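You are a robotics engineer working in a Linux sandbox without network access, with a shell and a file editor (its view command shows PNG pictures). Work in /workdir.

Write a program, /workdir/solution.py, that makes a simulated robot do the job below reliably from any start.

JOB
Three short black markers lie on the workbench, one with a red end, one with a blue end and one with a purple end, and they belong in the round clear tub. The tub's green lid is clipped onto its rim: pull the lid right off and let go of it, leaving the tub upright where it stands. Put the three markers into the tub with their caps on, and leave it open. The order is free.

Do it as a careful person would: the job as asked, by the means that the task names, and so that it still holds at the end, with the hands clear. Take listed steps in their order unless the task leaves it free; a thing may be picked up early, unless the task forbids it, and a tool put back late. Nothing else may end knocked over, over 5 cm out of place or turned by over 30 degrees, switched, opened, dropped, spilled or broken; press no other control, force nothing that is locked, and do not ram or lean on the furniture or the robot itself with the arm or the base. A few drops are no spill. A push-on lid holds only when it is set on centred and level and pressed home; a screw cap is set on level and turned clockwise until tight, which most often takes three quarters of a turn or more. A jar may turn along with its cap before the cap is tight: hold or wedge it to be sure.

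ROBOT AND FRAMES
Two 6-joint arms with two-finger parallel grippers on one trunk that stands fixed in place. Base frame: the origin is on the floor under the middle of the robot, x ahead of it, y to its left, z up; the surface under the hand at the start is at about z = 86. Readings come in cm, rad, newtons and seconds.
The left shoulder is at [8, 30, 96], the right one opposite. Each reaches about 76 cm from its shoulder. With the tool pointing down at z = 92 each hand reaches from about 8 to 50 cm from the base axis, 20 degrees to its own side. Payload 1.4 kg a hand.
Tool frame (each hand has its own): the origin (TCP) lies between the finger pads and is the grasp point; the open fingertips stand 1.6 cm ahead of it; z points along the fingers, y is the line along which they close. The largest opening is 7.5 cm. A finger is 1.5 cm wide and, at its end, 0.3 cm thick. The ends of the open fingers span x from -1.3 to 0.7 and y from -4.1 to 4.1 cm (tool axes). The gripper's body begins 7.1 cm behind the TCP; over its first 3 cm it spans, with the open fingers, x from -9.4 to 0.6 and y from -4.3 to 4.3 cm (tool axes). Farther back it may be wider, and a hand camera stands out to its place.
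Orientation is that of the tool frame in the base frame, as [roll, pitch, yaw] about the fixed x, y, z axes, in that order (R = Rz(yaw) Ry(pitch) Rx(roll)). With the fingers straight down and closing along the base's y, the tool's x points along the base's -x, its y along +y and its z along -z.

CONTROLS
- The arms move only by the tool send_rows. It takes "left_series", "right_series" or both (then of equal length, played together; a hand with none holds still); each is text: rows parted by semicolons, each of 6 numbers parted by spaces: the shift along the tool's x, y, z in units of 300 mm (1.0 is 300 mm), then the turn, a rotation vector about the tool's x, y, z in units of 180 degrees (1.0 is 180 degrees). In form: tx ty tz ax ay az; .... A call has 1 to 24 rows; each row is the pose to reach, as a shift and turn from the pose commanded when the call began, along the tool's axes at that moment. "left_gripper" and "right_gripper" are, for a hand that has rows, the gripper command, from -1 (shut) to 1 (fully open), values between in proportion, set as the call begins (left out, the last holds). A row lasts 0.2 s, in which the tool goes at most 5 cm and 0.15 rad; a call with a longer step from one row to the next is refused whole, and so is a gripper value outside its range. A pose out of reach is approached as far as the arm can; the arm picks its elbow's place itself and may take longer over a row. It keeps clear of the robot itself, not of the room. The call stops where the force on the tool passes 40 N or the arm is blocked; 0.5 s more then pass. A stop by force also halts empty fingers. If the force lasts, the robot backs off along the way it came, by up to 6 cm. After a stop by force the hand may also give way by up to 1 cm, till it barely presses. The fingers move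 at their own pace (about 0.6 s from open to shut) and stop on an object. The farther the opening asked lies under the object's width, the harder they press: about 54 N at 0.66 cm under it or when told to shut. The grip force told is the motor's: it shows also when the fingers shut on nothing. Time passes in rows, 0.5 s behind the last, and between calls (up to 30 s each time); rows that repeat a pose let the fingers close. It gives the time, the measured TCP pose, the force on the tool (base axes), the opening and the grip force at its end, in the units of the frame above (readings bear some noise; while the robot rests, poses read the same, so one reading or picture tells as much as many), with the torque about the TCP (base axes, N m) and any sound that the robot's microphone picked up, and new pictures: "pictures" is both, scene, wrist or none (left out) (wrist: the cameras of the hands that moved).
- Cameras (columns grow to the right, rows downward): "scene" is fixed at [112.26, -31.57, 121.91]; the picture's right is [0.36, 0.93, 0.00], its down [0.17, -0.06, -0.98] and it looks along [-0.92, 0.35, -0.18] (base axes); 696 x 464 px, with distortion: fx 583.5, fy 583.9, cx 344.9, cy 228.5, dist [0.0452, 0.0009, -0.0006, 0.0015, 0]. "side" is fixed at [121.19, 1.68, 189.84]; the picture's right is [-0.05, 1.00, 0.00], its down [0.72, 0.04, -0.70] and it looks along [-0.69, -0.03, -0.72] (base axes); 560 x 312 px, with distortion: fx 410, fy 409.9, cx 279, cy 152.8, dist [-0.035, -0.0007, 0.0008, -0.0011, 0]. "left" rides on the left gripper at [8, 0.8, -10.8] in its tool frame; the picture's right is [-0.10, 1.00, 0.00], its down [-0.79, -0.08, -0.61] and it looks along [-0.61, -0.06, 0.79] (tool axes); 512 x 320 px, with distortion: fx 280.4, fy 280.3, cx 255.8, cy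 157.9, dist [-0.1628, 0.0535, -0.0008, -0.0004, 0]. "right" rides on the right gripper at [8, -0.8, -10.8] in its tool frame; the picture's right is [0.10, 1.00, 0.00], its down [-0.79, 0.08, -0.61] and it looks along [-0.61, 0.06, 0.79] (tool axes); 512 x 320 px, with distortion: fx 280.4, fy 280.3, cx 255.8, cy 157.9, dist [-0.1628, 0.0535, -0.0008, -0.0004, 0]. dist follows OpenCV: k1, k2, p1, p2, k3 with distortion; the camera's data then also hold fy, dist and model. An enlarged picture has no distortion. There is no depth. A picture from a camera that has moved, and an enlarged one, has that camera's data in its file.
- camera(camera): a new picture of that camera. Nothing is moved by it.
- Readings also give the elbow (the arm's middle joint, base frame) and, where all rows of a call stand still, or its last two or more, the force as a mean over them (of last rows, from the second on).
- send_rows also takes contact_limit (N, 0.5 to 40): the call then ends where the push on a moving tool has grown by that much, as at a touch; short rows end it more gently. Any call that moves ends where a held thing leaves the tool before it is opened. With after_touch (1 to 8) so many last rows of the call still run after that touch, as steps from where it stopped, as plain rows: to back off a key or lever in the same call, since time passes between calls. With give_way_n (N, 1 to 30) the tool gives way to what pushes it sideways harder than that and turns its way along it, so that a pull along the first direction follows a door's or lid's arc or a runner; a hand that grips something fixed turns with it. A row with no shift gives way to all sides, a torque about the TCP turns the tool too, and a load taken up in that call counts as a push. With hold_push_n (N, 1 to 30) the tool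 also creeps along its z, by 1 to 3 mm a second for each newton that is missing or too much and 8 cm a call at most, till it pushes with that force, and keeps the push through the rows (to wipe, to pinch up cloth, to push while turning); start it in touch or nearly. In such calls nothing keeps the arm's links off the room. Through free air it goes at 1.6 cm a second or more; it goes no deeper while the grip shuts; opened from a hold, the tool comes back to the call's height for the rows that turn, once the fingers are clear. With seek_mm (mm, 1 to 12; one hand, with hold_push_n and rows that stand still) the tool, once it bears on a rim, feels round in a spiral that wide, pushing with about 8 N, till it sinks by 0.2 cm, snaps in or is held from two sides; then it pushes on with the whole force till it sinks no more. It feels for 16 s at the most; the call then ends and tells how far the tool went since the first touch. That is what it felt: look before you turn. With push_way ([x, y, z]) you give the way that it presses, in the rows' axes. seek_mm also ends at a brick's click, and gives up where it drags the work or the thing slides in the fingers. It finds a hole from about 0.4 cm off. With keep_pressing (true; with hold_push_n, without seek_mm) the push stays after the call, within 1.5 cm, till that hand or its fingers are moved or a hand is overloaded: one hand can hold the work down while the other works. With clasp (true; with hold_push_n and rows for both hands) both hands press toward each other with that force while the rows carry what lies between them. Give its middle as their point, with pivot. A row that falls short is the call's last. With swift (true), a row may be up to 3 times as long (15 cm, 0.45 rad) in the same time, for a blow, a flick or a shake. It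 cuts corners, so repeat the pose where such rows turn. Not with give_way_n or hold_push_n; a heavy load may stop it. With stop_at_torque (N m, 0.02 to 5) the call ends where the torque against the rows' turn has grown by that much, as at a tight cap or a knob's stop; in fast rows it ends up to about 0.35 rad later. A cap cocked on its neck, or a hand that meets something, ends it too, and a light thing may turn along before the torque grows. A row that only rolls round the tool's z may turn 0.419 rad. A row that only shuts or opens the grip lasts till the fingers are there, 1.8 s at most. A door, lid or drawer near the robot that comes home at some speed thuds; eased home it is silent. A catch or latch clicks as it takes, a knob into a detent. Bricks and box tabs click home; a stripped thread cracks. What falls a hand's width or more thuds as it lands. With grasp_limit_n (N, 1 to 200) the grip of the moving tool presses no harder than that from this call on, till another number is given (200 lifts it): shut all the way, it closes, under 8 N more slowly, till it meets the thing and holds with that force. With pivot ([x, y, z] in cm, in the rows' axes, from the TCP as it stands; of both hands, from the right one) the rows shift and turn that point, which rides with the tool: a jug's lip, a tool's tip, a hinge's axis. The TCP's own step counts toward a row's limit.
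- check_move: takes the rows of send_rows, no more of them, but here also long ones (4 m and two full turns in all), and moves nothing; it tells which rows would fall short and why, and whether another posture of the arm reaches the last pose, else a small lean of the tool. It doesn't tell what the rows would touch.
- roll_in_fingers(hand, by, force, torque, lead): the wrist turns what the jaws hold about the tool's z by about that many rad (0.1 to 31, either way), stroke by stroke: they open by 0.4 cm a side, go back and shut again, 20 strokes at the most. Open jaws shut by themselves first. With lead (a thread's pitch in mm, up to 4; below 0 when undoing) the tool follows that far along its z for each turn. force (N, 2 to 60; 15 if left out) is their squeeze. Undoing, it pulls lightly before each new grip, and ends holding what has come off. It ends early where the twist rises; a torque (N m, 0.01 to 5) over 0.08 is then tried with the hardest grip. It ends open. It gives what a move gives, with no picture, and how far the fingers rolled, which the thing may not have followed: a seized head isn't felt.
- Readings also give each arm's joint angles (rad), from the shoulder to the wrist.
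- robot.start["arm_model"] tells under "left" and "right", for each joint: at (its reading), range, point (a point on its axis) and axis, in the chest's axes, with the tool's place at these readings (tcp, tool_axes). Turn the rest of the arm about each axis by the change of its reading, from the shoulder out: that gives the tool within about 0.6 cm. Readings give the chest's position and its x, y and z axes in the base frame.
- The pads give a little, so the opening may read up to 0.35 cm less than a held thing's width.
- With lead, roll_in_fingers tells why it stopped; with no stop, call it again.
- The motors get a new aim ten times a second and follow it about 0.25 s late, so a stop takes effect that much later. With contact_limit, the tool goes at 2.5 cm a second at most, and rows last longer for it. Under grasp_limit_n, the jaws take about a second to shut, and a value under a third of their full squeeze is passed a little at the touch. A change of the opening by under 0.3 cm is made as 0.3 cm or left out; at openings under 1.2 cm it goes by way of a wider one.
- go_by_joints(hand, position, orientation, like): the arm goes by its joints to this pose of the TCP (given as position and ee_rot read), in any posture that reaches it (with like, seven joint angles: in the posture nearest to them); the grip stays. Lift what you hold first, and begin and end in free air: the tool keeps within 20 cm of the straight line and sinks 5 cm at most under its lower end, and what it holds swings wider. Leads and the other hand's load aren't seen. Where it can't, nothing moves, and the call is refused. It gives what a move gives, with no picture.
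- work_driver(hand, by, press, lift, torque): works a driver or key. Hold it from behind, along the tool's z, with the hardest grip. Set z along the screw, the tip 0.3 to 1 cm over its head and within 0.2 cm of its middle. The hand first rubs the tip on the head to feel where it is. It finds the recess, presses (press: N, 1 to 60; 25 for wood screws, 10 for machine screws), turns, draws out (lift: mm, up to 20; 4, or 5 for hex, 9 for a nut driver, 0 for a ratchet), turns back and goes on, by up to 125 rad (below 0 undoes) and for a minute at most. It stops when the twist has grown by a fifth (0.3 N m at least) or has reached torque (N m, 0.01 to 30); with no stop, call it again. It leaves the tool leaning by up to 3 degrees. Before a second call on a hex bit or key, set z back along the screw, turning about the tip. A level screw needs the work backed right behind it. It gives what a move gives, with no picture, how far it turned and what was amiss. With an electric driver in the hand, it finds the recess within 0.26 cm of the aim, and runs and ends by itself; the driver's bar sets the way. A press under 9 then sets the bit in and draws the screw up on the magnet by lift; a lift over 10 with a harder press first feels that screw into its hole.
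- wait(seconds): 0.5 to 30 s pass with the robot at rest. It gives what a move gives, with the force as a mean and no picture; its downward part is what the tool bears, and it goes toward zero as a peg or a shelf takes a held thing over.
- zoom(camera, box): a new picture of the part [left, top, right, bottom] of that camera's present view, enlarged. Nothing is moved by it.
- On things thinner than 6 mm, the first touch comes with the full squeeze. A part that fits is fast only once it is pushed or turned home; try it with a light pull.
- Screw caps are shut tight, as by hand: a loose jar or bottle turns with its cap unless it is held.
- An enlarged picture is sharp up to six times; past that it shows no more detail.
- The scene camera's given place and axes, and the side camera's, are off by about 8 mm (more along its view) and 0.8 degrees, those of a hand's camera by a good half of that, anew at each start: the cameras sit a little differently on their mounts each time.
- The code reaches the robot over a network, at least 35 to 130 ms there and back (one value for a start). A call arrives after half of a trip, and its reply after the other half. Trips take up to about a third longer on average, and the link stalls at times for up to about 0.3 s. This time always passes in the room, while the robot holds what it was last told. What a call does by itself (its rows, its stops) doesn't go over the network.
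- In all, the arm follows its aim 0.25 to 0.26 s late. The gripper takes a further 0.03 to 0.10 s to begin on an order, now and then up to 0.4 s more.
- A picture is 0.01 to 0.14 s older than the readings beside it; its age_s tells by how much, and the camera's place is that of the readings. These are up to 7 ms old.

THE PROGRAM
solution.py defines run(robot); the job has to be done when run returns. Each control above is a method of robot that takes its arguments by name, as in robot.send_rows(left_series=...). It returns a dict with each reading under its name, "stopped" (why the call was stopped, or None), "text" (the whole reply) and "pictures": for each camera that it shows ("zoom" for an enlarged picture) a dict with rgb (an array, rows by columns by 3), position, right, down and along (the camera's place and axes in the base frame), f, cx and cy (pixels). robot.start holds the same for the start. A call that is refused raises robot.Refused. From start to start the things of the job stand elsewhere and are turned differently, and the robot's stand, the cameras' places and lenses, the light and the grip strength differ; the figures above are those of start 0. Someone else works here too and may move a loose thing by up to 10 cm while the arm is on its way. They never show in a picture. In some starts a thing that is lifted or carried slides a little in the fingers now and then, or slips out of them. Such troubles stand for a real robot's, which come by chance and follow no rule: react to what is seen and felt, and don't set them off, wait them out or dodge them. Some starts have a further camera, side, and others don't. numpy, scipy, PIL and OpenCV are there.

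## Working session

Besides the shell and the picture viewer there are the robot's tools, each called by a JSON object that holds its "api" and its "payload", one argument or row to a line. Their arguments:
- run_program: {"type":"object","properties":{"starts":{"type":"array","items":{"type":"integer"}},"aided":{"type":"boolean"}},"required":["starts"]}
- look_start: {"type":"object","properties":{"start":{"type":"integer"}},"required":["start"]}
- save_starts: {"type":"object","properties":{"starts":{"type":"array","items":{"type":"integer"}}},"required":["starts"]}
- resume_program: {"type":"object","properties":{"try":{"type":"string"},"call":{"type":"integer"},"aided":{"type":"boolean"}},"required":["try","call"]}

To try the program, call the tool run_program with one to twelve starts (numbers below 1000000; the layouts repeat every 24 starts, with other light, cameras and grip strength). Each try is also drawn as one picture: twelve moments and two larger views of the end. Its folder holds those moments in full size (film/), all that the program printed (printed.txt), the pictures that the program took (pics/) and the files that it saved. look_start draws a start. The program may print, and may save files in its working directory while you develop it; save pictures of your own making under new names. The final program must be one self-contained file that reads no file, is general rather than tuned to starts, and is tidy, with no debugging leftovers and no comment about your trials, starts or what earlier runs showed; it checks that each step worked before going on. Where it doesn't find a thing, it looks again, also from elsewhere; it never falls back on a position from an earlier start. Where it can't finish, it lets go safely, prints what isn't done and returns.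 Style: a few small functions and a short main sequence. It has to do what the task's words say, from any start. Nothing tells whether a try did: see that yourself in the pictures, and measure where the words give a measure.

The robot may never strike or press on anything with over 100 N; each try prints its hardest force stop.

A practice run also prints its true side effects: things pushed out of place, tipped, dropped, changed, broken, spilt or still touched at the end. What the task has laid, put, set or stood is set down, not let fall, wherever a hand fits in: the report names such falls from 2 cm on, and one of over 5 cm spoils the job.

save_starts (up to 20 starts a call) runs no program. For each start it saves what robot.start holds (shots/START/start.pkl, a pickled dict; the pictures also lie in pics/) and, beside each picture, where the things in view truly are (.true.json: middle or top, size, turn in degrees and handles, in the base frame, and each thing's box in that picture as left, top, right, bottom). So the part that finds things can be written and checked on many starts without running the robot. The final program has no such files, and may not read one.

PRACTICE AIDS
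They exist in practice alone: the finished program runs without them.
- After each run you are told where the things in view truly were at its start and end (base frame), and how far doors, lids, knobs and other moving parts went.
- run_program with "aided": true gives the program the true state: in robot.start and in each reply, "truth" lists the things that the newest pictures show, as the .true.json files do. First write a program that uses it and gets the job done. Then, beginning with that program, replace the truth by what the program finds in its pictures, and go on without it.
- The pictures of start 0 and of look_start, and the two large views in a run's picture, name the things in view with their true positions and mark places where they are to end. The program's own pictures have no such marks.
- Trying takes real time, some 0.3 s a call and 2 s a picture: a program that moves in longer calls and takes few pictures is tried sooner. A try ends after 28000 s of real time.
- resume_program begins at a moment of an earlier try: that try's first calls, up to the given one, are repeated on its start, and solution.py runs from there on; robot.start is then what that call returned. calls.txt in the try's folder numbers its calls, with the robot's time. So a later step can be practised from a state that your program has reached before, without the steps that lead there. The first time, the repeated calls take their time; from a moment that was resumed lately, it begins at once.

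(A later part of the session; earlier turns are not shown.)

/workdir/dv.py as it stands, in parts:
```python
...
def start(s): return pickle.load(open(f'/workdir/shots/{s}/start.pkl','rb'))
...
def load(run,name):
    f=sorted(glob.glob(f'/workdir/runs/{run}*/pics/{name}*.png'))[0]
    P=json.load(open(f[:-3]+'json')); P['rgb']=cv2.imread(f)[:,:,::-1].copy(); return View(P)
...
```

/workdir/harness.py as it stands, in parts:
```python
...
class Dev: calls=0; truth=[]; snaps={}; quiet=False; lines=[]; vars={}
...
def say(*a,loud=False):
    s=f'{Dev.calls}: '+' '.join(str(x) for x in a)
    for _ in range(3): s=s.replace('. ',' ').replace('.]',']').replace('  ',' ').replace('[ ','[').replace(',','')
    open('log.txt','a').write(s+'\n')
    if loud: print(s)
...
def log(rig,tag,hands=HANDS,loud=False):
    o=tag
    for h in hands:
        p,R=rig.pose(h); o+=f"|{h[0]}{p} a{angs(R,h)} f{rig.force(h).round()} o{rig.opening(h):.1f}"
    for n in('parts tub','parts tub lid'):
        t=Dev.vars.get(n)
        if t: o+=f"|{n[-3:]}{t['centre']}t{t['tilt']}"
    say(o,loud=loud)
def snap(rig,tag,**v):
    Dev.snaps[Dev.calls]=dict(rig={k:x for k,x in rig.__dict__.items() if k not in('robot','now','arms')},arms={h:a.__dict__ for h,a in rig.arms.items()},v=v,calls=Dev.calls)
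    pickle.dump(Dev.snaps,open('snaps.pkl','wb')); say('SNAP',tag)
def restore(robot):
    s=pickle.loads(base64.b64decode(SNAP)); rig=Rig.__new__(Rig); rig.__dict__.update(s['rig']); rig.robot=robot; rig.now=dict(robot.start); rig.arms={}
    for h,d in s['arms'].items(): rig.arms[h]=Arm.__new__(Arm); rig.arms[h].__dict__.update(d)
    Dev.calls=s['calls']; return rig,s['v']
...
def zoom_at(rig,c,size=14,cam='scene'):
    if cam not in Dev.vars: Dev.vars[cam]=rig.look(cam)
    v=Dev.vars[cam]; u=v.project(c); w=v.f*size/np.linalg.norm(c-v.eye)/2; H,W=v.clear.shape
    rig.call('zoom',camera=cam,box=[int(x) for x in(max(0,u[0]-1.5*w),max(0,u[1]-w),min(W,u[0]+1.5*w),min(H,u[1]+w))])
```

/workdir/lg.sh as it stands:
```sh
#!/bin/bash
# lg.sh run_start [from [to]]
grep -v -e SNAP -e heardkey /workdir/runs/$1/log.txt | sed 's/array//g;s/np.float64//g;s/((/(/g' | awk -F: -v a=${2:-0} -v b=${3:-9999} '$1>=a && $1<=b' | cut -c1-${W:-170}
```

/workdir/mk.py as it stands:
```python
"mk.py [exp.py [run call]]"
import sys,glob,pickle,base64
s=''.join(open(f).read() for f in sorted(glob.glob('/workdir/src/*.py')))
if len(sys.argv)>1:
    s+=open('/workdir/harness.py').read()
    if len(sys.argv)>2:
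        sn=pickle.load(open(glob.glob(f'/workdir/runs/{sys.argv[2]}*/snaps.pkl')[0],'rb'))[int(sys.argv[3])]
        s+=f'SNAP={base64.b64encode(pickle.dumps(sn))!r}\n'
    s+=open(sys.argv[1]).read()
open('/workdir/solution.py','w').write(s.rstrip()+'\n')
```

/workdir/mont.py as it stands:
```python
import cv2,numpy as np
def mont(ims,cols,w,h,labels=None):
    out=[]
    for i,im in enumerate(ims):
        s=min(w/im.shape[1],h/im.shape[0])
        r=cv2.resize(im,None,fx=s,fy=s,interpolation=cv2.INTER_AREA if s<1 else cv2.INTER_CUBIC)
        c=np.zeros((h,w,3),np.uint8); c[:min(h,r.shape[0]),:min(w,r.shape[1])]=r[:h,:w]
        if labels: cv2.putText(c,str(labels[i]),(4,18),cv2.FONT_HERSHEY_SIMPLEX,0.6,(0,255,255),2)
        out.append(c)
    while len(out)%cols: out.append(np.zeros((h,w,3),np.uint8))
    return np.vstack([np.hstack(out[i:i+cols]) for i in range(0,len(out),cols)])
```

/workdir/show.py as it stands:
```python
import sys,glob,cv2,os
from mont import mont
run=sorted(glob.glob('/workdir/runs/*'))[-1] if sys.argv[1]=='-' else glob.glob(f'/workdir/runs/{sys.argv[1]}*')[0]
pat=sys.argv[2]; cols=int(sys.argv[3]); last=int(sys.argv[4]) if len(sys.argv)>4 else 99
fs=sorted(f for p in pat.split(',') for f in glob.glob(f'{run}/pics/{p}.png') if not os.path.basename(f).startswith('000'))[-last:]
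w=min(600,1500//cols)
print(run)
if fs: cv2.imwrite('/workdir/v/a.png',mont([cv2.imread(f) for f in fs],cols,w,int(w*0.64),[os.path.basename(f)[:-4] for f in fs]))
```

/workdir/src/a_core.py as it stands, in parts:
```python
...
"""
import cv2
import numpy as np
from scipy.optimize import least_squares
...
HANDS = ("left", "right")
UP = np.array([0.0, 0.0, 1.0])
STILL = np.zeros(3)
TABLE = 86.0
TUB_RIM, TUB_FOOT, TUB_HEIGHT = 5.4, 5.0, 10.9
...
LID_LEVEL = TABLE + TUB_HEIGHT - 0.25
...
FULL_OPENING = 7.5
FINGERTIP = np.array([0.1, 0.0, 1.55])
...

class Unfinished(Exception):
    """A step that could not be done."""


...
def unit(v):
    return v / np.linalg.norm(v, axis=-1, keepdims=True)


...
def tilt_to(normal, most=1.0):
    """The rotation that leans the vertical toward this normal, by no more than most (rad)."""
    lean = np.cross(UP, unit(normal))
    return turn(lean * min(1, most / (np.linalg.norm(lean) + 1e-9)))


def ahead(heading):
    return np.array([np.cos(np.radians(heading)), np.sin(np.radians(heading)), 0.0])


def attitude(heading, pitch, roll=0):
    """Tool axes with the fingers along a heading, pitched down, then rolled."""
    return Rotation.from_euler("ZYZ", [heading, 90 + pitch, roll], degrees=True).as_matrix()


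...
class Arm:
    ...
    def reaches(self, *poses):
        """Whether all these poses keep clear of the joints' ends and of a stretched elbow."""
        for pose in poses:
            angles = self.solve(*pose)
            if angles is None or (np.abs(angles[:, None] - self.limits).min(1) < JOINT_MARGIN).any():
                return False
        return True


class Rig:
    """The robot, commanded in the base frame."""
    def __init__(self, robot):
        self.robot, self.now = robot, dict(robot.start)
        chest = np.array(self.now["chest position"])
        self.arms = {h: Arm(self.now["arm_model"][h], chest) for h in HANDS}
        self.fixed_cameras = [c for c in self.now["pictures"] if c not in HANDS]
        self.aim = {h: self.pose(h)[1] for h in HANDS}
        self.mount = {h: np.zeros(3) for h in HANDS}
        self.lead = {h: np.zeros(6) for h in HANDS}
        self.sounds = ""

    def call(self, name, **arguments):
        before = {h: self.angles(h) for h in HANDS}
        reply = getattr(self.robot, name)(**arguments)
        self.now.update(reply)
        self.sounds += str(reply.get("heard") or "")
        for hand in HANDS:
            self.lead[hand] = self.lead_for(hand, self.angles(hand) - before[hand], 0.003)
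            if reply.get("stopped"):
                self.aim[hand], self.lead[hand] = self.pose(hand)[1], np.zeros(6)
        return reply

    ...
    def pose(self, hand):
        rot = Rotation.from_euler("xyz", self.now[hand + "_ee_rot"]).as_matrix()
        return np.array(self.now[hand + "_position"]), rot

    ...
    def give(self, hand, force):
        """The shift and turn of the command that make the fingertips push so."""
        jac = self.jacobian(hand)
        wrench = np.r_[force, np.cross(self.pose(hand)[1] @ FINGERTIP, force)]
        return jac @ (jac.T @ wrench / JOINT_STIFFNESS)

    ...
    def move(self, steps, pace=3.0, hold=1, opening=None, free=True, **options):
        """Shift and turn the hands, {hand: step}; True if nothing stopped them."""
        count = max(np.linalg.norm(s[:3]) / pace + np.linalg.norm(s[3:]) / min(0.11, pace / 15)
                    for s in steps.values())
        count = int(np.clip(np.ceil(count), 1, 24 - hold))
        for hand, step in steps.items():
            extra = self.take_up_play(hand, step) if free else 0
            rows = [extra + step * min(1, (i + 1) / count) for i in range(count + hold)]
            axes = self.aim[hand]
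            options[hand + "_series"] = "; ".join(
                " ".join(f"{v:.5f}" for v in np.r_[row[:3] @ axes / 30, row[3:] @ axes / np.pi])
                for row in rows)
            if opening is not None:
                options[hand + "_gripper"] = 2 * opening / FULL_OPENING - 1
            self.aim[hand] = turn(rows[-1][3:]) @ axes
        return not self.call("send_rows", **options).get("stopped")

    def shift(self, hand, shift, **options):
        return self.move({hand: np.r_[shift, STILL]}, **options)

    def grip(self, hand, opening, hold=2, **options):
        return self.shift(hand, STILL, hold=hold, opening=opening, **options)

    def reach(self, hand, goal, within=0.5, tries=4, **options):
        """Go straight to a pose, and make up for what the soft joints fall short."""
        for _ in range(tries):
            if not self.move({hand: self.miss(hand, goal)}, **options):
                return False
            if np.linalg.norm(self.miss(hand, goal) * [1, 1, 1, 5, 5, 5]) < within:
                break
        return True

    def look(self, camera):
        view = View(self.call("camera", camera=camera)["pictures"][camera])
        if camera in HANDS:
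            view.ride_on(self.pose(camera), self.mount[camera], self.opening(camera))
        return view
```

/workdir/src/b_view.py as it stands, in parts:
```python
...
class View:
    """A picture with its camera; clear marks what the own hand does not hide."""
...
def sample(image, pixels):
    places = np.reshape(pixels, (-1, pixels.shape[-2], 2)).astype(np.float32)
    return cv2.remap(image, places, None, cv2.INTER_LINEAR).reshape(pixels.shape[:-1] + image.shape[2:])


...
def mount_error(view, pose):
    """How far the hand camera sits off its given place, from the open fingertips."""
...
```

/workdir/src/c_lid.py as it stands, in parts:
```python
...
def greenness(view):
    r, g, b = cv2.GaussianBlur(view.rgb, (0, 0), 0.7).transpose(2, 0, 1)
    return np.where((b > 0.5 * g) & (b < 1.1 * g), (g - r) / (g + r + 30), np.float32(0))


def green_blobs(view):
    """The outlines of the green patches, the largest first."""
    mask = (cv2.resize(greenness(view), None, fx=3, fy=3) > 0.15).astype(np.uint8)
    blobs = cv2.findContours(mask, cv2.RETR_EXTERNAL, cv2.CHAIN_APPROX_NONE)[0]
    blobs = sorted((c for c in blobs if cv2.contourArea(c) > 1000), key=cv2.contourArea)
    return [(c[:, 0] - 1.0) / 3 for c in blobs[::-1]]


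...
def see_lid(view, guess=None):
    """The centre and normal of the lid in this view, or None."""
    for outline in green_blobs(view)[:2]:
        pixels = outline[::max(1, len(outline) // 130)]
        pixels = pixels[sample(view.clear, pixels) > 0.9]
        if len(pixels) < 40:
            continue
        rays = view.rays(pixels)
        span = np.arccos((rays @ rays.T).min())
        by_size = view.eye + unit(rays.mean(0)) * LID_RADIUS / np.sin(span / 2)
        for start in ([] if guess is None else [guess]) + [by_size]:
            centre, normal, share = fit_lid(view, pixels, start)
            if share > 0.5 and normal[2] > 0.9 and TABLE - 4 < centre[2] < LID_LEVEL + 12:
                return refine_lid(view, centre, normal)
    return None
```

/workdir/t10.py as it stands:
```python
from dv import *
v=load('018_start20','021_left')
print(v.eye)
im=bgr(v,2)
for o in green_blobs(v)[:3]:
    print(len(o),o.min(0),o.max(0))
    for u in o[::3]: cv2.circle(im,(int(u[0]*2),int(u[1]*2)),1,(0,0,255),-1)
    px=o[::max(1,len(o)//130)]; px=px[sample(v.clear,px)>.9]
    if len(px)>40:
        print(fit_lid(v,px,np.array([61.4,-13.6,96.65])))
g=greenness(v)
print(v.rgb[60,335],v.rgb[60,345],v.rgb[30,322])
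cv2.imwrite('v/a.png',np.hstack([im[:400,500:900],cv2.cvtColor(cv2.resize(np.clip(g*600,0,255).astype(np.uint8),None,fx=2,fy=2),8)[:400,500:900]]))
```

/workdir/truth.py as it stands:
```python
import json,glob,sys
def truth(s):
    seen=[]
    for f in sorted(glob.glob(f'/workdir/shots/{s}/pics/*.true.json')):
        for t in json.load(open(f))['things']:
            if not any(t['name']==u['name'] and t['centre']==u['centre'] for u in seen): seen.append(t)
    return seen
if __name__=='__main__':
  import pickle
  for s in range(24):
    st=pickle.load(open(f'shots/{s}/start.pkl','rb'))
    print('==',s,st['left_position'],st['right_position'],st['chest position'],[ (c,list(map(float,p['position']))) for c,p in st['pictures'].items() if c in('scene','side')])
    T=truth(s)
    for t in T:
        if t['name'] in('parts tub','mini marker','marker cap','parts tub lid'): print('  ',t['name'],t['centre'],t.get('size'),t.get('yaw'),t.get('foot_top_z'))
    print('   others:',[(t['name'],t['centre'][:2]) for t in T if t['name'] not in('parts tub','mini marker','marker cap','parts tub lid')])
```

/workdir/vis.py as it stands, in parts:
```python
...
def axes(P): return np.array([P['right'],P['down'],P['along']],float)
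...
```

```bash
cd /workdir && python - <<'E'
import re
p='src/a_core.py'; s=open(p).read()
s=s.replace('''class Unfinished(Exception):
    """A step that could not be done."""''','''class Setback(Exception):
    """A step did not go as planned."""''')
s=s.replace('''        self.sounds = ""
''','''        self.lid_loose = False
''')
s=s.replace('''        self.sounds += str(reply.get("heard") or "")
''','''        for sound in re.findall("pop|snap", str(reply.get("heard"))):
            self.lid_loose = sound == "pop"
''')
s=s.replace('import cv2\n','import re\n\nimport cv2\n',1)
s=s.replace('''        """Shift and turn the hands, {hand: step}; True if nothing stopped them."""''','''        """Shift and turn the hands, {hand: step}."""''')
s=s.replace('''        return not self.call("send_rows", **options).get("stopped")
''','''        stopped = self.call("send_rows", **options).get("stopped")
        if stopped:
            raise Setback(stopped.split(";")[0])
''')
s=s.replace("        return self.move({hand: np.r_[shift, STILL]}, **options)","        self.move({hand: np.r_[shift, STILL]}, **options)")
s=s.replace("        return self.shift(hand, STILL, hold=hold","        self.shift(hand, STILL, hold=hold")
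s=s.replace('''            if not self.move({hand: self.miss(hand, goal)}, **options):
                return False
''','''            self.move({hand: self.miss(hand, goal)}, **options)
''')
s=s.replace('''                break
        return True

    def look''','''                break

    def look''')
open(p,'w').write(s)
p='src/c_lid.py'; s=open(p).read()
s=s.replace('''def green_blobs(view):
    """The outlines of the green patches, the largest first."""
    mask = (cv2.resize(greenness(view), None, fx=3, fy=3) > 0.15).astype(np.uint8)
    blobs = cv2.findContours(mask, cv2.RETR_EXTERNAL, cv2.CHAIN_APPROX_NONE)[0]
    blobs = sorted((c for c in blobs if cv2.contourArea(c) > 1000), key=cv2.contourArea)
    return [(c[:, 0] - 1.0) / 3 for c in blobs[::-1]]
''','''def green_outlines(view):
    """Points round the largest green patches, by a strict and by laxer measures of green."""
    green = cv2.resize(greenness(view), None, fx=3, fy=3)
    for rank, level in itertools.product((0, 1), (0.15, 0.08, 0.04)):
        blobs = cv2.findContours(np.uint8(green > level), cv2.RETR_EXTERNAL, cv2.CHAIN_APPROX_NONE)[0]
        for blob in sorted(blobs, key=cv2.contourArea, reverse=True)[rank:rank + 1]:
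            pixels = (blob[::max(1, len(blob) // 130), 0] - 1.0) / 3
            pixels = pixels[sample(view.clear, pixels) > 0.9]
            if cv2.contourArea(blob) > 1000 and len(pixels) > 40:
                yield pixels
''')
s=s.replace('''    for outline in green_blobs(view)[:2]:
        pixels = outline[::max(1, len(outline) // 130)]
        pixels = pixels[sample(view.clear, pixels) > 0.9]
        if len(pixels) < 40:
            continue
''','''    for pixels in green_outlines(view):
''')
s=s.replace("share > 0.5 and","share > 0.6 and")
open(p,'w').write(s)
s=open('src/a_core.py').read().replace('import re\n','import itertools\nimport re\n'); open('src/a_core.py','w').write(s)
E
cat > src/f_open.py <<'E'
# ---------------------------------------------------------------- getting ready

def home(hand, pitch=75):
    return np.array([33.0, 30.0 if hand == "left" else -32.0, 104.0]), attitude(0, pitch)


def withdraw(rig, *hands):
    """Draw the hands back along their fingers, then up, then home."""
    for hand in hands or HANDS:
        position, rot = rig.pose(hand)
        if np.linalg.norm(position - home(hand)[0]) > 5:
            back = position - 4 * unit(rot[:, 2] + rot[:, 2].clip([-1, -1, -1], [1, 1, 0]) * 2 * UP)
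            for goal in ((back, rot), (np.r_[back[:2], max(back[2], 104)], rot), home(hand)):
                with contextlib.suppress(Setback):
                    rig.reach(hand, goal, tries=1)


def get_ready(rig):
    """Lift the open hands and find out how their cameras sit."""
    rig.move({h: np.r_[10 * UP - 5 * ahead(0), STILL] for h in HANDS}, opening=FULL_OPENING)
    for hand in HANDS:
        found = []
        for pitch in (70, 80, 60, 90, 75):
            rig.reach(hand, home(hand, pitch), tries=1)
            error = mount_error(rig.look(hand), rig.pose(hand))
            if error is None:
                continue
            alike = [error] + [e for e in found if np.linalg.norm(e - error) < 0.25]
            found.append(error)
            if len(alike) > 1:
                break
        rig.mount[hand] = np.mean(alike, 0) if found else STILL


# ---------------------------------------------------------------- taking the lid off

def find_lid(rig):
    """The lid's centre and normal; a fixed camera tells its direction better than its distance."""
    for camera in rig.fixed_cameras:
        view = rig.look(camera)
        lid = see_lid(view)
        if lid:
            ray = unit(lid[0] - view.eye)
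            slide = (LID_LEVEL - lid[0][2]) * ray[2] / (ray[2] ** 2 + 0.1)
            return np.r_[(lid[0] + slide * ray)[:2], LID_LEVEL], UP
    raise Setback("the lid was not found")


def beside_lid(lid, rot, tips):
    """The pose that has the fingertips at this offset from the lid, in the lid's axes."""
    rot = tilt_to(lid[1], 0.05) @ rot
    return lid[0] + tilt_to(lid[1], 0.2) @ tips - rot @ FINGERTIP, rot


def cradle_pose(heading, lid, gap=0.0, rise=0.0):
    """The open right fingers against the tub's wall, on either side of it."""
    return beside_lid(lid, attitude(heading, 29), (rise - 3.3) * UP - (4.6 + gap) * ahead(heading))


def prying_pose(heading, push, lid, gap=0.0, rise=0.0, aside=0.0):
    """The level left fingers, one above the other, at the tub's wall under the lid's edge."""
    tips = (rise - 1.5) * UP + aside * ahead(heading - 90) - (TUB_RIM + gap) * ahead(push)
    return beside_lid(lid, attitude(heading, 0, -90), tips)


def pinching_pose(heading, lid, gap=0.0, rise=0.0, aside=0.0):
    """The right fingers above and below the lid's edge."""
    tips = (rise + 0.2) * UP + aside * ahead(heading + 90) - (TUB_RIM + gap) * ahead(heading)
    return beside_lid(lid, attitude(heading, 15, 90), tips)


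def laying_pose(heading, spot, rise=0.0, back=0.0):
    """The right hand with the lid's edge in its fingers and the lid's middle over a spot."""
    rot = attitude(heading, 30, 90)
    return spot + rise * UP - (TUB_RIM + back) * ahead(heading) - rot @ FINGERTIP, rot


def first_in_reach(rig, hand, choices, poses_of):
    for choice in choices:
        if rig.arms[hand].reaches(*poses_of(choice)):
            return choice
    raise Setback(f"out of the {hand} hand's reach")


def close_in(rig, hand, lid, pose_at, stations, opening):
    """Come up to the lid through these stations; where this hand's camera has it at the last."""
    for number, station in enumerate(stations):
        rig.reach(hand, pose_at(lid, *station), within=0.7, opening=opening)
        seen = see_lid(rig.look(hand), lid[0])
        if seen is None or np.linalg.norm(seen[0] - lid[0]) > (3 if number else 6):
            raise Setback("the lid is not where it was")
        lid = seen
    return lid


def squeeze(rig, goals, way, force):
    """Press the hands toward each other, along way, while they keep their poses."""
    for _ in range(14):
        more = np.clip(force - (rig.force("right") - rig.force("left")) @ way / 2, -4, 4)
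        if abs(more) < 1.2:
            break
        miss = {h: rig.miss(h, goals[h]) for h in HANDS}
        apart = np.r_[way, STILL] * ((miss["left"] - miss["right"])[:3] @ way) / 2
        steps = {h: rig.give(h, side * more * way) + 0.6 * (miss[h] - side * apart)
                 for h, side in (("left", 1), ("right", -1))}
        rig.move(steps, pace=0.8, free=False)


def unclip_lid(rig, lid):
    """Clamp the tub between the hands and open the left fingers under the lid's edge: the lower
    one holds the wall down by friction while the upper one lifts the lid."""
    right = first_in_reach(rig, "right", range(85, 20, -3), lambda h: [
        cradle_pose(h, lid, *at) for at in ((-1, 0), (5, 6))])
    left = first_in_reach(rig, "left", range(-105, -40, 3), lambda h: [
        prying_pose(h, h - 10, lid, *at) for at in ((-1, 6), (4, 0, 4))])
    push = left - np.clip((left - right + 180) / 2, 0, 15)
    cradle, prying = partial(cradle_pose, right), partial(prying_pose, left, push)
    from_right = close_in(rig, "right", lid, cradle, ((7, 9), (3, 6.5)), FULL_OPENING)
    rig.reach("right", cradle(from_right, 2))
    stations = (6, 7.5, 4), (3, 1.5, 4)
    for force in (13, 20, 28):
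        rig.reach("right", cradle(from_right), pace=0.8, within=0.25)
        lid, stations = close_in(rig, "left", lid, prying, stations, 4.5), stations[-1:]
        rig.reach("left", prying(lid, 1.2), pace=0.8, within=0.2, opening=0)
        rig.reach("left", prying(lid), pace=0.5, within=0.25, tries=2)
        goals = {"left": prying(lid), "right": cradle(from_right)}
        try:
            squeeze(rig, goals, ahead(push), force)
            for opening in np.arange(1.3, 4.4, 0.5):
                if not rig.lid_loose:
                    rig.grip("left", opening)
        finally:
            squeeze(rig, goals, ahead(push), 2)
        rig.move({"left": rig.miss("left", prying(lid, 3)),
                  "right": rig.miss("right", cradle(from_right, 1))}, pace=0.8)
        if rig.lid_loose:
            return from_right
    raise Setback("the lid stayed clipped on")


def lift_lid(rig, lid, spot):
    """Pinch the loose lid's edge, lift it off and lay it on the bench at the spot."""
    heading = first_in_reach(rig, "right", sorted(range(-20, 85, 5), key=lambda h: abs(h - 50)),
                             lambda h: [pinching_pose(h, lid, *at) for at in ((-1, 5), (3, -1, -4))])
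    pinching = partial(pinching_pose, heading)
    lid = close_in(rig, "right", lid, pinching, ((6, 6, -4), (3, 1, -4)), 4.5)
    heading = first_in_reach(rig, "right", sorted(range(-30, 75, 5), key=lambda h: abs(h - 30)),
                             lambda h: [laying_pose(h, spot, *at) for at in ((12, 0), (0, 3))])
    laying = partial(laying_pose, heading, spot + (lid[0][2] - LID_LEVEL).clip(-1.5, 1.5) * UP)
    rig.reach("right", pinching(lid, 1.5), pace=0.8, within=0.2, opening=3.2)
    rig.reach("right", pinching(lid, -0.6), pace=0.5, within=0.3, tries=3)
    rig.grip("right", 0, hold=6, grasp_limit_n=20)
    if not rig.lid_loose or rig.opening("right") < 0.6:
        raise Setback("the fingers missed the lid's edge")
    rig.reach("right", pinching(lid, -0.6, 6), pace=0.8, tries=2)
    rig.reach("right", (laying(0)[0] * [1, 1, 0] + rig.pose("right")[0] * UP, pinching(lid)[1]),
              pace=1.5, tries=1)
    rig.reach("right", laying(9), pace=1.5, tries=2)
    rig.reach("right", laying(4.5), pace=0.6, tries=2)
    rig.reach("right", laying(1.2), pace=0.6, tries=2, opening=2.2)
    rig.reach("right", laying(1.5, 3.5), pace=0.6, tries=1, opening=3)


E
sed -i 's/^import itertools$/import contextlib\nimport itertools/; s/^import re$/import re\nfrom functools import partial/' src/a_core.py
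cat >> harness.py <<'E'
_reach=Rig.reach
def _dreach(self,hand,goal,*a,**k):
    _reach(self,hand,goal,*a,**k); log(self,f'm{self.miss(hand,goal)[:3]}',[hand])
Rig.reach=_dreach
def true_of(robot,name): return [np.array(t['centre']) for t in robot.start['truth'] if t['name']==name]
E
cat > x5.py <<'E'
def run(robot):
    rig=Rig(robot); get_ready(rig)
    m=np.array(true_of(robot,'mini marker'))
    for x,y in((32,10),(38,10)):
        rig.reach('left',(np.array([x,y,106.]),attitude(0,68 if x==32 else 55)),tries=1,opening=7.5); rig.look('left')
    rig.reach('left',home('left'),tries=1)
    lid=find_lid(rig)
    try:
        lr=unclip_lid(rig,lid); log(rig,'popped',(),loud=True)
        withdraw(rig,'left')
        rig.reach('right',(rig.pose('right')[0]+6*UP-4*rig.pose('right')[1][:,2],rig.pose('right')[1]),tries=1)
        snap(rig,'popped',lr=lr,m=m,lid=lid)
        lift_lid(rig,lr,np.r_[m[:,0].mean(),lid[0][1]-18,TABLE]); log(rig,'laid',(),loud=True)
    except Setback as e: say(e,loud=True)
    withdraw(rig); snap(rig,'open',m=m,lid=lid)
    for c in rig.fixed_cameras: rig.look(c)
    c=lid[0]; h=np.degrees(np.arctan2(c[1]+30,c[0]-8))
    for back,up,pitch in((10,12,60),(4,7,60),(1,3,65)):
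        rig.reach('right',(c-back*ahead(h)+up*UP,attitude(h,pitch)),tries=2,opening=1.7); rig.look('right')
    withdraw(rig,'right')
E
python mk.py x5.py && python t10.py 2>&1 | tail -1; python - <<'E'
import sys; sys.path.insert(0,'/workdir')
from dv import *
print(see_lid(load('018_start20','021_left'),np.array([61.4,-13.6,96.65])))
for s in range(24):
    st=start(s); t=np.array([t['centre'] for t in truth(s) if t['name']=='parts tub lid'][0]); o=''
    for c in('scene','side'):
        if c in st['pictures']:
            r=see_lid(View(st['pictures'][c])); o+=f' {c} '+('None' if r is None else str((r[0]-t).round(0).astype(int)))
    print(s,o,end=' |')
E
```

```text
NameError: name 'green_blobs' is not defined
(array([ 62.62, -15.38,  96.32]), array([0.  , 0.01, 1.  ]))
0  scene [1 1 2] side [-1 -1 -3] |1  scene [-1  0  0] side [ 0 -1 -3] |2  scene [-3  4 -3] side [-2 -2 -2] |3  scene [ 1 -1  0] side [ 2 -1 -3] |4  scene [-1  0  1] side [ 0  1 -1] |5  scene [-3  0  0] side [-4 -5 -5] |6  scene [0 0 0] side [-1  0 -3] |7  scene [ 0 -1  1] side [ 3  4 -6] |8  scene [-1  1  1] side [ 6  5 -8] |9  scene [2 1 0] side [-2  2 -3] |10  scene [ 0 -2  0] side [-1 -3 -3] |11  scene [ 1 -1  0] side [-1 -2 -3] |12  scene [ 1 -1 -1] side [0 0 1] |13  scene [ 2 -1  0] side [ 1  1 -1] |14  scene [-1  1  0] side [-4 -9 -9] |15  scene [ 0  0 -1] side [ 0  0 -1] |16  scene [ 1 -1  0] side [-1 -3 -3] |17  scene [ 0 -1  0] side [ 0  0 -1] |18  scene [1 1 1] side [ 3  2 -4] |19  scene [0 1 0] side [ 0 -1  0] |20  scene [ 0  1 -2] side [ 3  2 -3] |21  scene [-1  0  0] side [-3 -4 -3] |22  scene [-1  1  0] side [ 1 -1 -3] |23  scene [-2  0 -2] side [ 0 -1  0] |
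```

{"api": "run_program", "payload": {
  "starts": [2,20,22],
  "aided": true
}}

```text
start 2: the program ran to its end; ended at 61 s after 49 calls; force stops 0; side effects: none; picture: runs/019_start2/film.png
truly, at the start (base frame, cm): parts tub middle [44.8, -25.5, 91.5], turned 134.0 degrees; mini marker middle [42.3, 0.0, 86.9], turned -90.0 degrees; mini marker middle [48.3, 6.0, 86.9], turned -90.0 degrees; mini marker middle [42.3, 13.0, 86.9], turned -90.0 degrees; marker cap middle [39.3, 13.0, 86.9], turned -90.0 degrees; parts tub lid middle [44.8, -25.5, 96.7], turned 134.0 degrees; marker cap middle [45.3, 6.0, 86.9], turned -90.0 degrees; thick printed peg middle [60.5, -29.5, 87.5], turned -90.0 degrees; printed hook middle [63.1, -36.6, 86.4], turned -140.0 degrees; model gear middle [67.5, 24.2, 86.3], turned -84.0 degrees; model kit runner middle [66.0, 21.0, 86.3], turned -84.0 degrees; bent steel tab middle [67.2, 37.0, 88.7], turned to 40.0 degrees (shut -20.0, open 70.0); model wheel middle [64.7, 18.3, 86.3], turned -84.0 degrees; printed peg middle [62.0, -24.5, 87.5], turned -90.0 degrees; printed roller middle [67.8, 41.4, 89.5], turned -90.0 degrees; marker cap middle [39.3, 0.0, 86.9], turned -90.0 degrees
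truly, at the end (base frame, cm): parts tub middle [45.4, -24.9, 91.5], turned 132.0 degrees; mini marker middle [42.3, 0.0, 86.9], turned -90.0 degrees; mini marker middle [48.3, 6.0, 86.9], turned -90.0 degrees; mini marker middle [42.3, 13.0, 86.9], turned -90.0 degrees; parts tub lid middle [45.4, -24.9, 96.7], turned 132.0 degrees; marker cap middle [39.3, 13.0, 86.9], turned -90.0 degrees; marker cap middle [45.3, 6.0, 86.9], turned -90.0 degrees; thick printed peg middle [60.5, -29.5, 87.5], turned -90.0 degrees; printed peg middle [62.0, -24.5, 87.5], turned -90.0 degrees; marker cap middle [39.3, 0.0, 86.9], turned -90.0 degrees; printed hook middle [63.1, -36.6, 86.4], turned -140.0 degrees; bent steel tab middle [67.2, 37.0, 88.7], turned to 40.0 degrees (shut -20.0, open 70.0); model kit runner middle [66.0, 21.0, 86.3], turned -84.0 degrees; model gear middle [67.5, 24.2, 86.3], turned -84.0 degrees; model wheel middle [64.7, 18.3, 86.3], turned -84.0 degrees; printed roller middle [67.8, 41.4, 89.5], turned -90.0 degrees
truly, parts that move: bent steel tab turns from -20 (shut) to 70 (open) degrees: 40 at the start, 40 to 40 on the way, 40 at the end; bench scale tare button slides from 0 (shut) to 2 (open) mm: -0 at the start, -0 to -0 on the way, -0 at the end
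32: the lid is not where it was

start 20: the program ran to its end; ended at 147 s after 103 calls; force stops 0; side effects: none; picture: runs/019_start20/film.png
truly, at the start (base frame, cm): parts tub middle [61.4, -14.6, 91.5], turned -20.0 degrees; mini marker middle [52.3, -5.0, 86.9], turned -90.0 degrees; mini marker middle [58.3, 1.0, 86.9], turned -90.0 degrees; mini marker middle [52.3, 8.0, 86.9], turned -90.0 degrees; marker cap middle [49.3, 8.0, 86.9], turned -90.0 degrees; marker cap middle [49.3, -5.0, 86.9], turned -90.0 degrees; parts tub lid middle [61.4, -14.6, 96.7], turned -20.0 degrees; thick printed peg middle [70.5, -34.5, 87.5], turned -90.0 degrees; printed peg middle [72.0, -29.5, 87.5], turned -90.0 degrees; marker cap middle [55.3, 1.0, 86.9], turned -90.0 degrees; printed hook middle [73.1, -41.6, 86.4], turned -140.0 degrees; index card middle [73.0, -16.5, 86.1], turned -94.0 degrees; bent steel tab middle [77.2, 32.0, 88.7], turned to 40.0 degrees (shut -20.0, open 70.0); printed roller middle [77.8, 36.4, 89.5], turned -90.0 degrees; model gear middle [77.5, 19.2, 86.3], turned -84.0 degrees; model kit runner middle [76.0, 16.0, 86.3], turned -84.0 degrees
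truly, at the end (base frame, cm): parts tub middle [62.3, -13.8, 91.5], turned -9.0 degrees; mini marker middle [52.3, -5.0, 86.9], turned -90.0 degrees; mini marker middle [58.3, 1.0, 86.9], turned -90.0 degrees; mini marker middle [52.3, 8.0, 86.9], turned -90.0 degrees; marker cap middle [49.3, 8.0, 86.9], turned -90.0 degrees; marker cap middle [49.3, -5.0, 86.9], turned -90.0 degrees; parts tub lid middle [62.3, -13.8, 96.7], turned -9.0 degrees; thick printed peg middle [70.5, -34.5, 87.5], turned -90.0 degrees; printed peg middle [72.0, -29.5, 87.5], turned -90.0 degrees; marker cap middle [55.3, 1.0, 86.9], turned -90.0 degrees; printed hook middle [73.1, -41.6, 86.4], turned -140.0 degrees; index card middle [73.0, -16.5, 86.1], turned -94.0 degrees
truly, parts that move: bent steel tab turns from -20 (shut) to 70 (open) degrees: 40 at the start, 40 to 40 on the way, 40 at the end
83: stopped in row 2 (left hand): the arm was blocked (hand on something outside)

start 22: the program ran to its end; ended at 110 s after 72 calls; force stops 0; side effects: none; picture: runs/019_start22/film.png
truly, at the start (base frame, cm): parts tub middle [54.6, -26.7, 91.5], turned -48.0 degrees; mini marker middle [47.3, 0.0, 86.9], turned -90.0 degrees; mini marker middle [53.3, 6.0, 86.9], turned -90.0 degrees; mini marker middle [47.3, 13.0, 86.9], turned -90.0 degrees; marker cap middle [44.3, 13.0, 86.9], turned -90.0 degrees; parts tub lid middle [54.6, -26.7, 96.7], turned -48.0 degrees; marker cap middle [50.3, 6.0, 86.9], turned -90.0 degrees; marker cap middle [44.3, 0.0, 86.9], turned -90.0 degrees; model kit runner middle [71.0, 21.0, 86.3], turned -84.0 degrees; model gear middle [72.5, 24.2, 86.3], turned -84.0 degrees; model wheel middle [69.7,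 18.3, 86.3], turned -84.0 degrees; bent steel tab middle [72.2, 37.0, 88.7], turned to 40.0 degrees (shut -20.0, open 70.0); thick printed peg middle [65.5, -29.5, 87.5], turned -90.0 degrees; printed roller middle [72.8, 41.4, 89.5], turned -90.0 degrees; printed peg middle [67.0, -24.5, 87.5], turned -90.0 degrees; printed hook middle [68.1, -36.6, 86.4], turned -140.0 degrees
truly, at the end (base frame, cm): parts tub middle [52.5, -27.2, 91.5], turned -42.0 degrees; mini marker middle [47.3, 0.0, 86.9], turned -90.0 degrees; mini marker middle [53.3, 6.0, 86.9], turned -90.0 degrees; mini marker middle [47.3, 13.0, 86.9], turned -90.0 degrees; parts tub lid middle [49.2, -43.4, 86.5], turned -64.0 degrees; marker cap middle [44.3, 13.0, 86.9], turned -90.0 degrees; marker cap middle [50.3, 6.0, 86.9], turned -90.0 degrees; marker cap middle [44.3, 0.0, 86.9], turned -90.0 degrees; thick printed peg middle [65.5, -29.5, 87.5], turned -90.0 degrees; printed peg middle [67.0, -24.5, 87.5], turned -90.0 degrees; printed hook middle [68.1, -36.6, 86.4], turned -140.0 degrees; bent steel tab middle [72.2, 37.0, 88.7], turned to 40.0 degrees (shut -20.0, open 70.0); model kit runner middle [71.0, 21.0, 86.3], turned -84.0 degrees; model wheel middle [69.7, 18.3, 86.3], turned -84.0 degrees; model gear middle [72.5, 24.2, 86.3], turned -84.0 degrees; printed roller middle [72.8, 41.4, 89.5], turned -90.0 degrees
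truly, parts that move: bent steel tab turns from -20 (shut) to 70 (open) degrees: 40 at the start, 40 to 40 on the way, 40 at the end; slotted bracket slides from -5 (shut) to 5 (open) mm: 0 at the start, 0 to 0 on the way, 0 at the end; bench scale tare button slides from 0 (shut) to 2 (open) mm: -0 at the start, -0 to -0 on the way, -0 at the end
37: popped|tub[53.6 -26.1 91.5]t0|lid[53.6 -26.2 96.8]t0
58: laid|tub[52.5 -27.2 91.5]t0|lid[49.2 -43.4 86.5]t0
```

```bash
cd /workdir && W=150 ./lg.sh 019_start2 16 34; echo; W=150 ./lg.sh 019_start20 16 84 | grep -v '|r\[' | cut -c1-140; python show.py 019_start2 '0[23]*' 4 8
```

```text
16: m[0.2 0.2 0 ]|l[31.8 9.8 106 ] a[0 67 0] f[-1 3 -3] o7.5|tub[44.8 -25.5 91.5]t0|lid[44.8 -25.5 96.7]t0
18: m[-0 -0.3 -0.2]|l[38 10.3 106.2] a[1 55 0] f[-2 1 0] o7.5|tub[44.8 -25.5 91.5]t0|lid[44.8 -25.5 96.7]t0
20: m[0.5 -0.2 -0.3]|l[32.5 30.2 104.3] a[1 74 0] f[-2 -2 -1] o7.5|tub[44.8 -25.5 91.5]t0|lid[44.8 -25.5 96.7]t0
21: see ([43.5 -25.3 96 ]) ([0 0]))
22: m[0.3 -0.3 -0.1]|r[38 -37.3 103.3] a[61 32 -1] f[-1 2 -0] o7.5|tub[44.8 -25.5 91.5]t0|lid[44.8 -25.5 96.7]t0
23: see ([46 -25.1 97.1]) ([0 2]))
24: m[-0.4 0.3 -0.2]|r[42.6 -33.3 101.6] a[63 31 -1] f[-1 -1 1] o7.5|tub[44.8 -25.5 91.5]t0|lid[44.8 -25.5 96.7]t0
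25: see ([45.5 -25.1 97.3]) ([-1 -1]))
27: m[-0 -0.3 0.2]|r[42.1 -31.9 94.4] a[64 27 -0] f[-2 2 -0] o7.5|tub[44.8 -25.5 91.5]t0|lid[44.8 -25.5 96.7]t0
29: m[-0 0 0]|r[43 -30.4 94.7] a[63 28 -1] f[-0 1 3] o7.5|tub[45.4 -24.9 91.5]t0|lid[45.4 -24.9 96.7]t0
31: m[-0.1 -0.1 0.5]|l[43.9 -12.9 102.2] a[-99 -0 0] f[9 -4 -2] o4.5|tub[45.4 -24.9 91.5]t0|lid[45.4 -24.9 96.7]t0
32: see ([47.2 -31 94.2]) ([2 -2]))
32: the lid is not where it was
33: m[-0.1 -0.1 0.1]|l[44.6 -8.8 102.1] a[-99 -0 1] f[2 -1 -2] o4.5|tub[45.4 -24.9 91.5]t0|lid[45.4 -24.9 96.7]t0
34: m[0.1 0.1 0.1]|l[44.4 -9 103.9] a[-99 -0 0] f[-0 0 -2] o4.5|tub[45.4 -24.9 91.5]t0|lid[45.4 -24.9 96.7]t0

17: see ([61.3 -14.7 96.9]) ([2 -1]))
19: see ([61.2 -14.4 96.9]) ([2 -0]))
24: m[-0.4 -0 -0.1]|l[57.5 -1.5 102.7] a[-75 -0 -0] f[-8 3 1] o4.5|tub[61.4 -14.5 91.5]t0|lid[61.4 -14.5 96.7]t0
25: see ([62.1 -15.4 96.7]) ([1 0]))
26: m[-0.2 0 -0.1]|l[58.1 -6.5 96.7] a[-75 -0 1] f[-6 3 1] o4.5|tub[61.4 -14.5 91.5]t0|lid[61.4 -14.5 96.7]t0
27: see ([62.1 -15.5 96.8]) ([0 1]))
28: m[0 0.1 -0.2]|l[61.7 -7.5 95.4] a[-75 -1 -0] f[-8 2 2] o0.0|tub[61.4 -14.5 91.5]t0|lid[61.4 -14.5 96.7]t0
30: m[-0.1 -0.2 0.1]|l[61.9 -8.4 95.1] a[-75 -1 1] f[2 1 1] o0.0|tub[61.4 -14.7 91.5]t0|lid[61.4 -14.7 96.7]t0
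36: heard: pop
37: heard: snap
44: m[-0 0.1 -0.4]|l[57.9 -6.8 97 ] a[-75 -1 -1] f[6 -1 -2] o4.5|tub[60.9 -13.9 91.5]t0|lid[60.9 -13.9 96.7]t1
45: see ([61.4 -14.6 96.9]) ([-0 0]))
47: m[-0 -0 -0.1]|l[61.1 -6.5 95.4] a[-75 -0 1] f[-4 2 1] o0.0|tub[60.9 -13.9 91.5]t0|lid[60.9 -13.9 96.7]t1
48: m[-0 0 0.2]|l[61.1 -7.8 95.2] a[-75 -1 -0] f[-7 3 1] o0.0|tub[60.9 -14.1 91.5]t0|lid[60.9 -14.0 96.7]t1
71: m[-0.1 -0.1 -0.3]|l[57.3 -5.7 97.2] a[-75 -1 -1] f[6 -2 -2] o4.6|tub[60.8 -14.0 91.5]t0|lid[60.8 -13.9 96.7]t1
72: see ([61.5 -15 96.9]) ([0 0]))
74: m[0 0 -0.1]|l[61.1 -6.9 95.5] a[-75 0 0] f[1 -0 0] o0.0|tub[60.8 -14.0 91.5]t0|lid[60.8 -13.9 96.7]t1
75: m[-0.1 -0.2 0.1]|l[61.3 -7.9 95.3] a[-75 0 1] f[-12 5 2] o0.0|tub[61.0 -14.3 91.5]t0|lid[61.0 -14.2 96.7]t1
83: STOP stopped in row 2 (left hand): the arm was blocked (hand on something o
83: stopped in row 2 (left hand): the arm was blocked (hand on something outside)
84: m[0.4 0.7 0.6]|l[60.6 -5.7 95.6] a[-75 -1 -0] f[7 -3 -3] o0.0|tub[62.4 -14.0 91.5]t0|lid[62.3 -14.0 96.7]t1
/workdir/runs/019_start2
```

View /workdir/v/a.png

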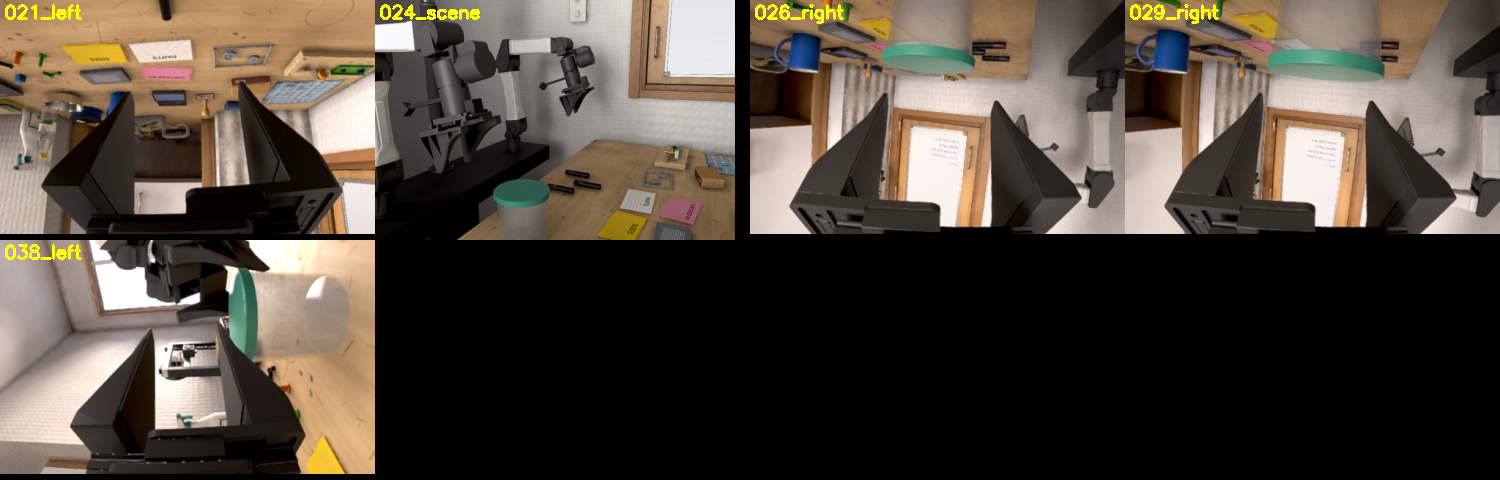

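```bash
cd /workdir && cat >> harness.py <<'E'
_move=Rig.move
def _dmove(self,steps,*a,**k):
    try: _move(self,steps,*a,**k)
    finally:
        if Dev.vars.get('fine') and (k.get('free') is False or 'hold' in k):
            o='  .'
            for h in HANDS: o+=f"|{h[0]}{self.pose(h)[0]} f{self.force(h).round()}"+(f" o{self.opening(h):.1f}" if h=='left' else '')
            for n in('parts tub','parts tub lid'):
                t=Dev.vars.get(n); o+=f"|{t['centre']}t{t['tilt']}"
            say(o)
            if Dev.vars.get('zoom') and 'hold' in k: zoom_at(self,np.array(Dev.vars['parts tub lid']['centre'])+[0,3,-1],7,Dev.vars['zoom'])
Rig.move=_dmove
E
cat > x6.py <<'E'
def run(robot):
    rig=Rig(robot); get_ready(rig); Dev.vars['fine']=1; Dev.vars['zoom']='side'
    lid=find_lid(rig)
    try:
        lr=unclip_lid(rig,lid); log(rig,'popped',(),loud=True)
    except Setback as e: say(e,loud=True)
E
python mk.py x6.py; python - <<'E'
from dv import *
st=start(20); print([(c,st['pictures'][c]['position']) for c in('scene','side')])
E
ls runs/019_start20/pics | tr '\n' ' ' | sed 's/[0-9a-z_]*.json//g'
```

```text
[('scene', array([ 58.83,  -4.39, 188.62])), ('side', array([  0.2 , -52.19, 200.14]))]
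 000_left.png  000_right.png  000_scene.png  000_side.png  003_left.png  005_left.png  008_right.png  010_right.png  012_left.png  015_left.png  017_scene.png  020_right.png  022_right.png  030_left.png  032_left.png  054_left.png  088_left.png  111_scene.png  112_side.png  115_right.png  118_right.png  122_right.png 
```

{"api": "run_program", "payload": {
  "starts": [20],
  "aided": true
}}

```text
start 20: the program ran to its end; ended at 48 s after 36 calls; force stops 0; side effects: tub is still touched; picture: runs/020_start20/film.png
truly, at the start (base frame, cm): parts tub middle [61.4, -14.6, 91.5], turned -20.0 degrees; mini marker middle [52.3, -5.0, 86.9], turned -90.0 degrees; mini marker middle [58.3, 1.0, 86.9], turned -90.0 degrees; mini marker middle [52.3, 8.0, 86.9], turned -90.0 degrees; marker cap middle [49.3, 8.0, 86.9], turned -90.0 degrees; marker cap middle [49.3, -5.0, 86.9], turned -90.0 degrees; parts tub lid middle [61.4, -14.6, 96.7], turned -20.0 degrees; thick printed peg middle [70.5, -34.5, 87.5], turned -90.0 degrees; printed peg middle [72.0, -29.5, 87.5], turned -90.0 degrees; marker cap middle [55.3, 1.0, 86.9], turned -90.0 degrees; printed hook middle [73.1, -41.6, 86.4], turned -140.0 degrees; index card middle [73.0, -16.5, 86.1], turned -94.0 degrees; bent steel tab middle [77.2, 32.0, 88.7], turned to 40.0 degrees (shut -20.0, open 70.0); printed roller middle [77.8, 36.4, 89.5], turned -90.0 degrees; model gear middle [77.5, 19.2, 86.3], turned -84.0 degrees; model kit runner middle [76.0, 16.0, 86.3], turned -84.0 degrees
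truly, at the end (base frame, cm): parts tub middle [60.4, -14.0, 91.5], turned -19.0 degrees; mini marker middle [52.3, -5.0, 86.9], turned -90.0 degrees; mini marker middle [58.3, 1.0, 86.9], turned -90.0 degrees; mini marker middle [52.3, 8.0, 86.9], turned -90.0 degrees; parts tub lid middle [60.4, -14.0, 96.8], turned -20.0 degrees; marker cap middle [55.3, 1.0, 86.9], turned -90.0 degrees; marker cap middle [49.3, -5.0, 86.9], turned -90.0 degrees; index card middle [73.5, -1.5, 86.1], turned -87.0 degrees; index card middle [73.0, -16.5, 86.1], turned -94.0 degrees; printed peg middle [72.0, -29.5, 87.5], turned -90.0 degrees; marker cap middle [49.3, 8.0, 86.9], turned -90.0 degrees; thick printed peg middle [70.5, -34.5, 87.5], turned -90.0 degrees; index card middle [84.0, -2.0, 86.1], turned -97.0 degrees; model wheel middle [74.7, 13.3, 86.3], turned -84.0 degrees; printed base plate middle [83.5, -18.5, 86.6], turned -86.0 degrees; printed hook middle [80.1, -32.9, 86.4], turned -65.0 degrees
truly, parts that move: bent steel tab turns from -20 (shut) to 70 (open) degrees: 40 at the start, 40 to 40 on the way, 40 at the end
36: popped|tub[60.4 -14.0 91.5]t0|lid[60.4 -14.0 96.8]t0
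```

```bash
cd /workdir && W=190 ./lg.sh 020_start20 24 84; echo; grep -c . runs/019_start20/calls.txt; sed -n '30,44p' runs/019_start20/calls.txt | tr '\n' ';'
```

```text
24: m[-0 0 -0.2]|l[61.7 -7.5 95.4] a[-75 -1 -0] f[0 -1 2] o0.0|tub[61.4 -14.6 91.5]t0|lid[61.4 -14.6 96.7]t0
26: m[-0.1 -0.2 0 ]|l[61.8 -8.5 95.2] a[-75 -1 1] f[4 0 -2] o0.0|tub[61.4 -14.7 91.5]t1|lid[61.4 -14.8 96.7]t1
27: .|l[61.7 -8.7 95.2] f[5 2 -1] o0.0|r[59.3 -19.7 94.4] f[2 -4 0]|[61.5 -14.8 91.5]t1|[61.5 -14.9 96.8]t1
28: .|l[61.7 -8.9 95.6] f[-0 9 -0] o0.0|r[59.3 -19.6 94.4] f[7 -8 -0]|[61.5 -14.7 91.7]t3|[61.5 -15.0 96.9]t3
29: .|l[61.6 -9.2 96.1] f[-6 15 2] o0.0|r[59.2 -19.4 94.7] f[-4 -11 -2]|[61.5 -14.7 92.1]t5|[61.4 -15.2 97.3]t5
30: heard: pop
30: .|l[61.5 -9.2 96.2] f[-2 13 1] o1.3|r[59.1 -19.5 94.6] f[-3 -11 -3]|[61.5 -15.0 91.8]t3|[61.4 -15.2 97.2]t4
33: .|l[61.5 -9.1 95.8] f[2 7 1] o1.3|r[59.2 -19.8 94.4] f[6 -9 0]|[61.4 -15.0 91.6]t2|[61.4 -15.2 97.0]t3
34: .|l[61.6 -9 95.5] f[4 4 2] o1.3|r[59.2 -20 94.3] f[-2 -3 -3]|[61.4 -15.1 91.5]t0|[61.4 -15.2 96.9]t1
35: .|l[61.7 -8.9 95.5] f[6 1 1] o1.3|r[59.2 -20.1 94.3] f[-2 -1 -2]|[61.4 -15.2 91.5]t0|[61.4 -15.2 96.8]t1
36: popped|tub[60.4 -14.0 91.5]t0|lid[60.4 -14.0 96.8]t0

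103
30 41.8 s send_rows;31 43.6 s send_rows;32 45.4 s send_rows;33 47.1 s send_rows;34 48.5 s send_rows;35 49.9 s send_rows;36 51.2 s send_rows;37 53.0 s send_rows;38 54.7 s send_rows;39 55.9 s send_rows;40 57.6 s send_rows;41 59.0 s send_rows;42 60.0 s send_rows;43 61.0 s send_rows;44 62.1 s send_rows;
```

```bash
cd /workdir && python - <<'E'
import pickle; print(list(pickle.load(open('/workdir/runs/019_start20/snaps.pkl','rb'))))
E
cat > x6.py <<'E'
def run(robot):
    rig,v=restore(robot); Dev.vars['fine']=1
    for h in HANDS: rig.aim[h]=rig.pose(h)[1]; rig.lead[h]=np.zeros(6)
    rig.look('scene'); rig.look('left')
    goals={h:rig.pose(h) for h in HANDS}
    squeeze(rig,goals,ahead(-90),20)
    for o in np.arange(1.3,4.4,.5): rig.grip('left',o); rig.look('left')
E
python mk.py x6.py 019_start20 $(python -c "
import pickle; print(list(pickle.load(open('/workdir/runs/019_start20/snaps.pkl','rb')))[0])")
```

```text
[89]
```

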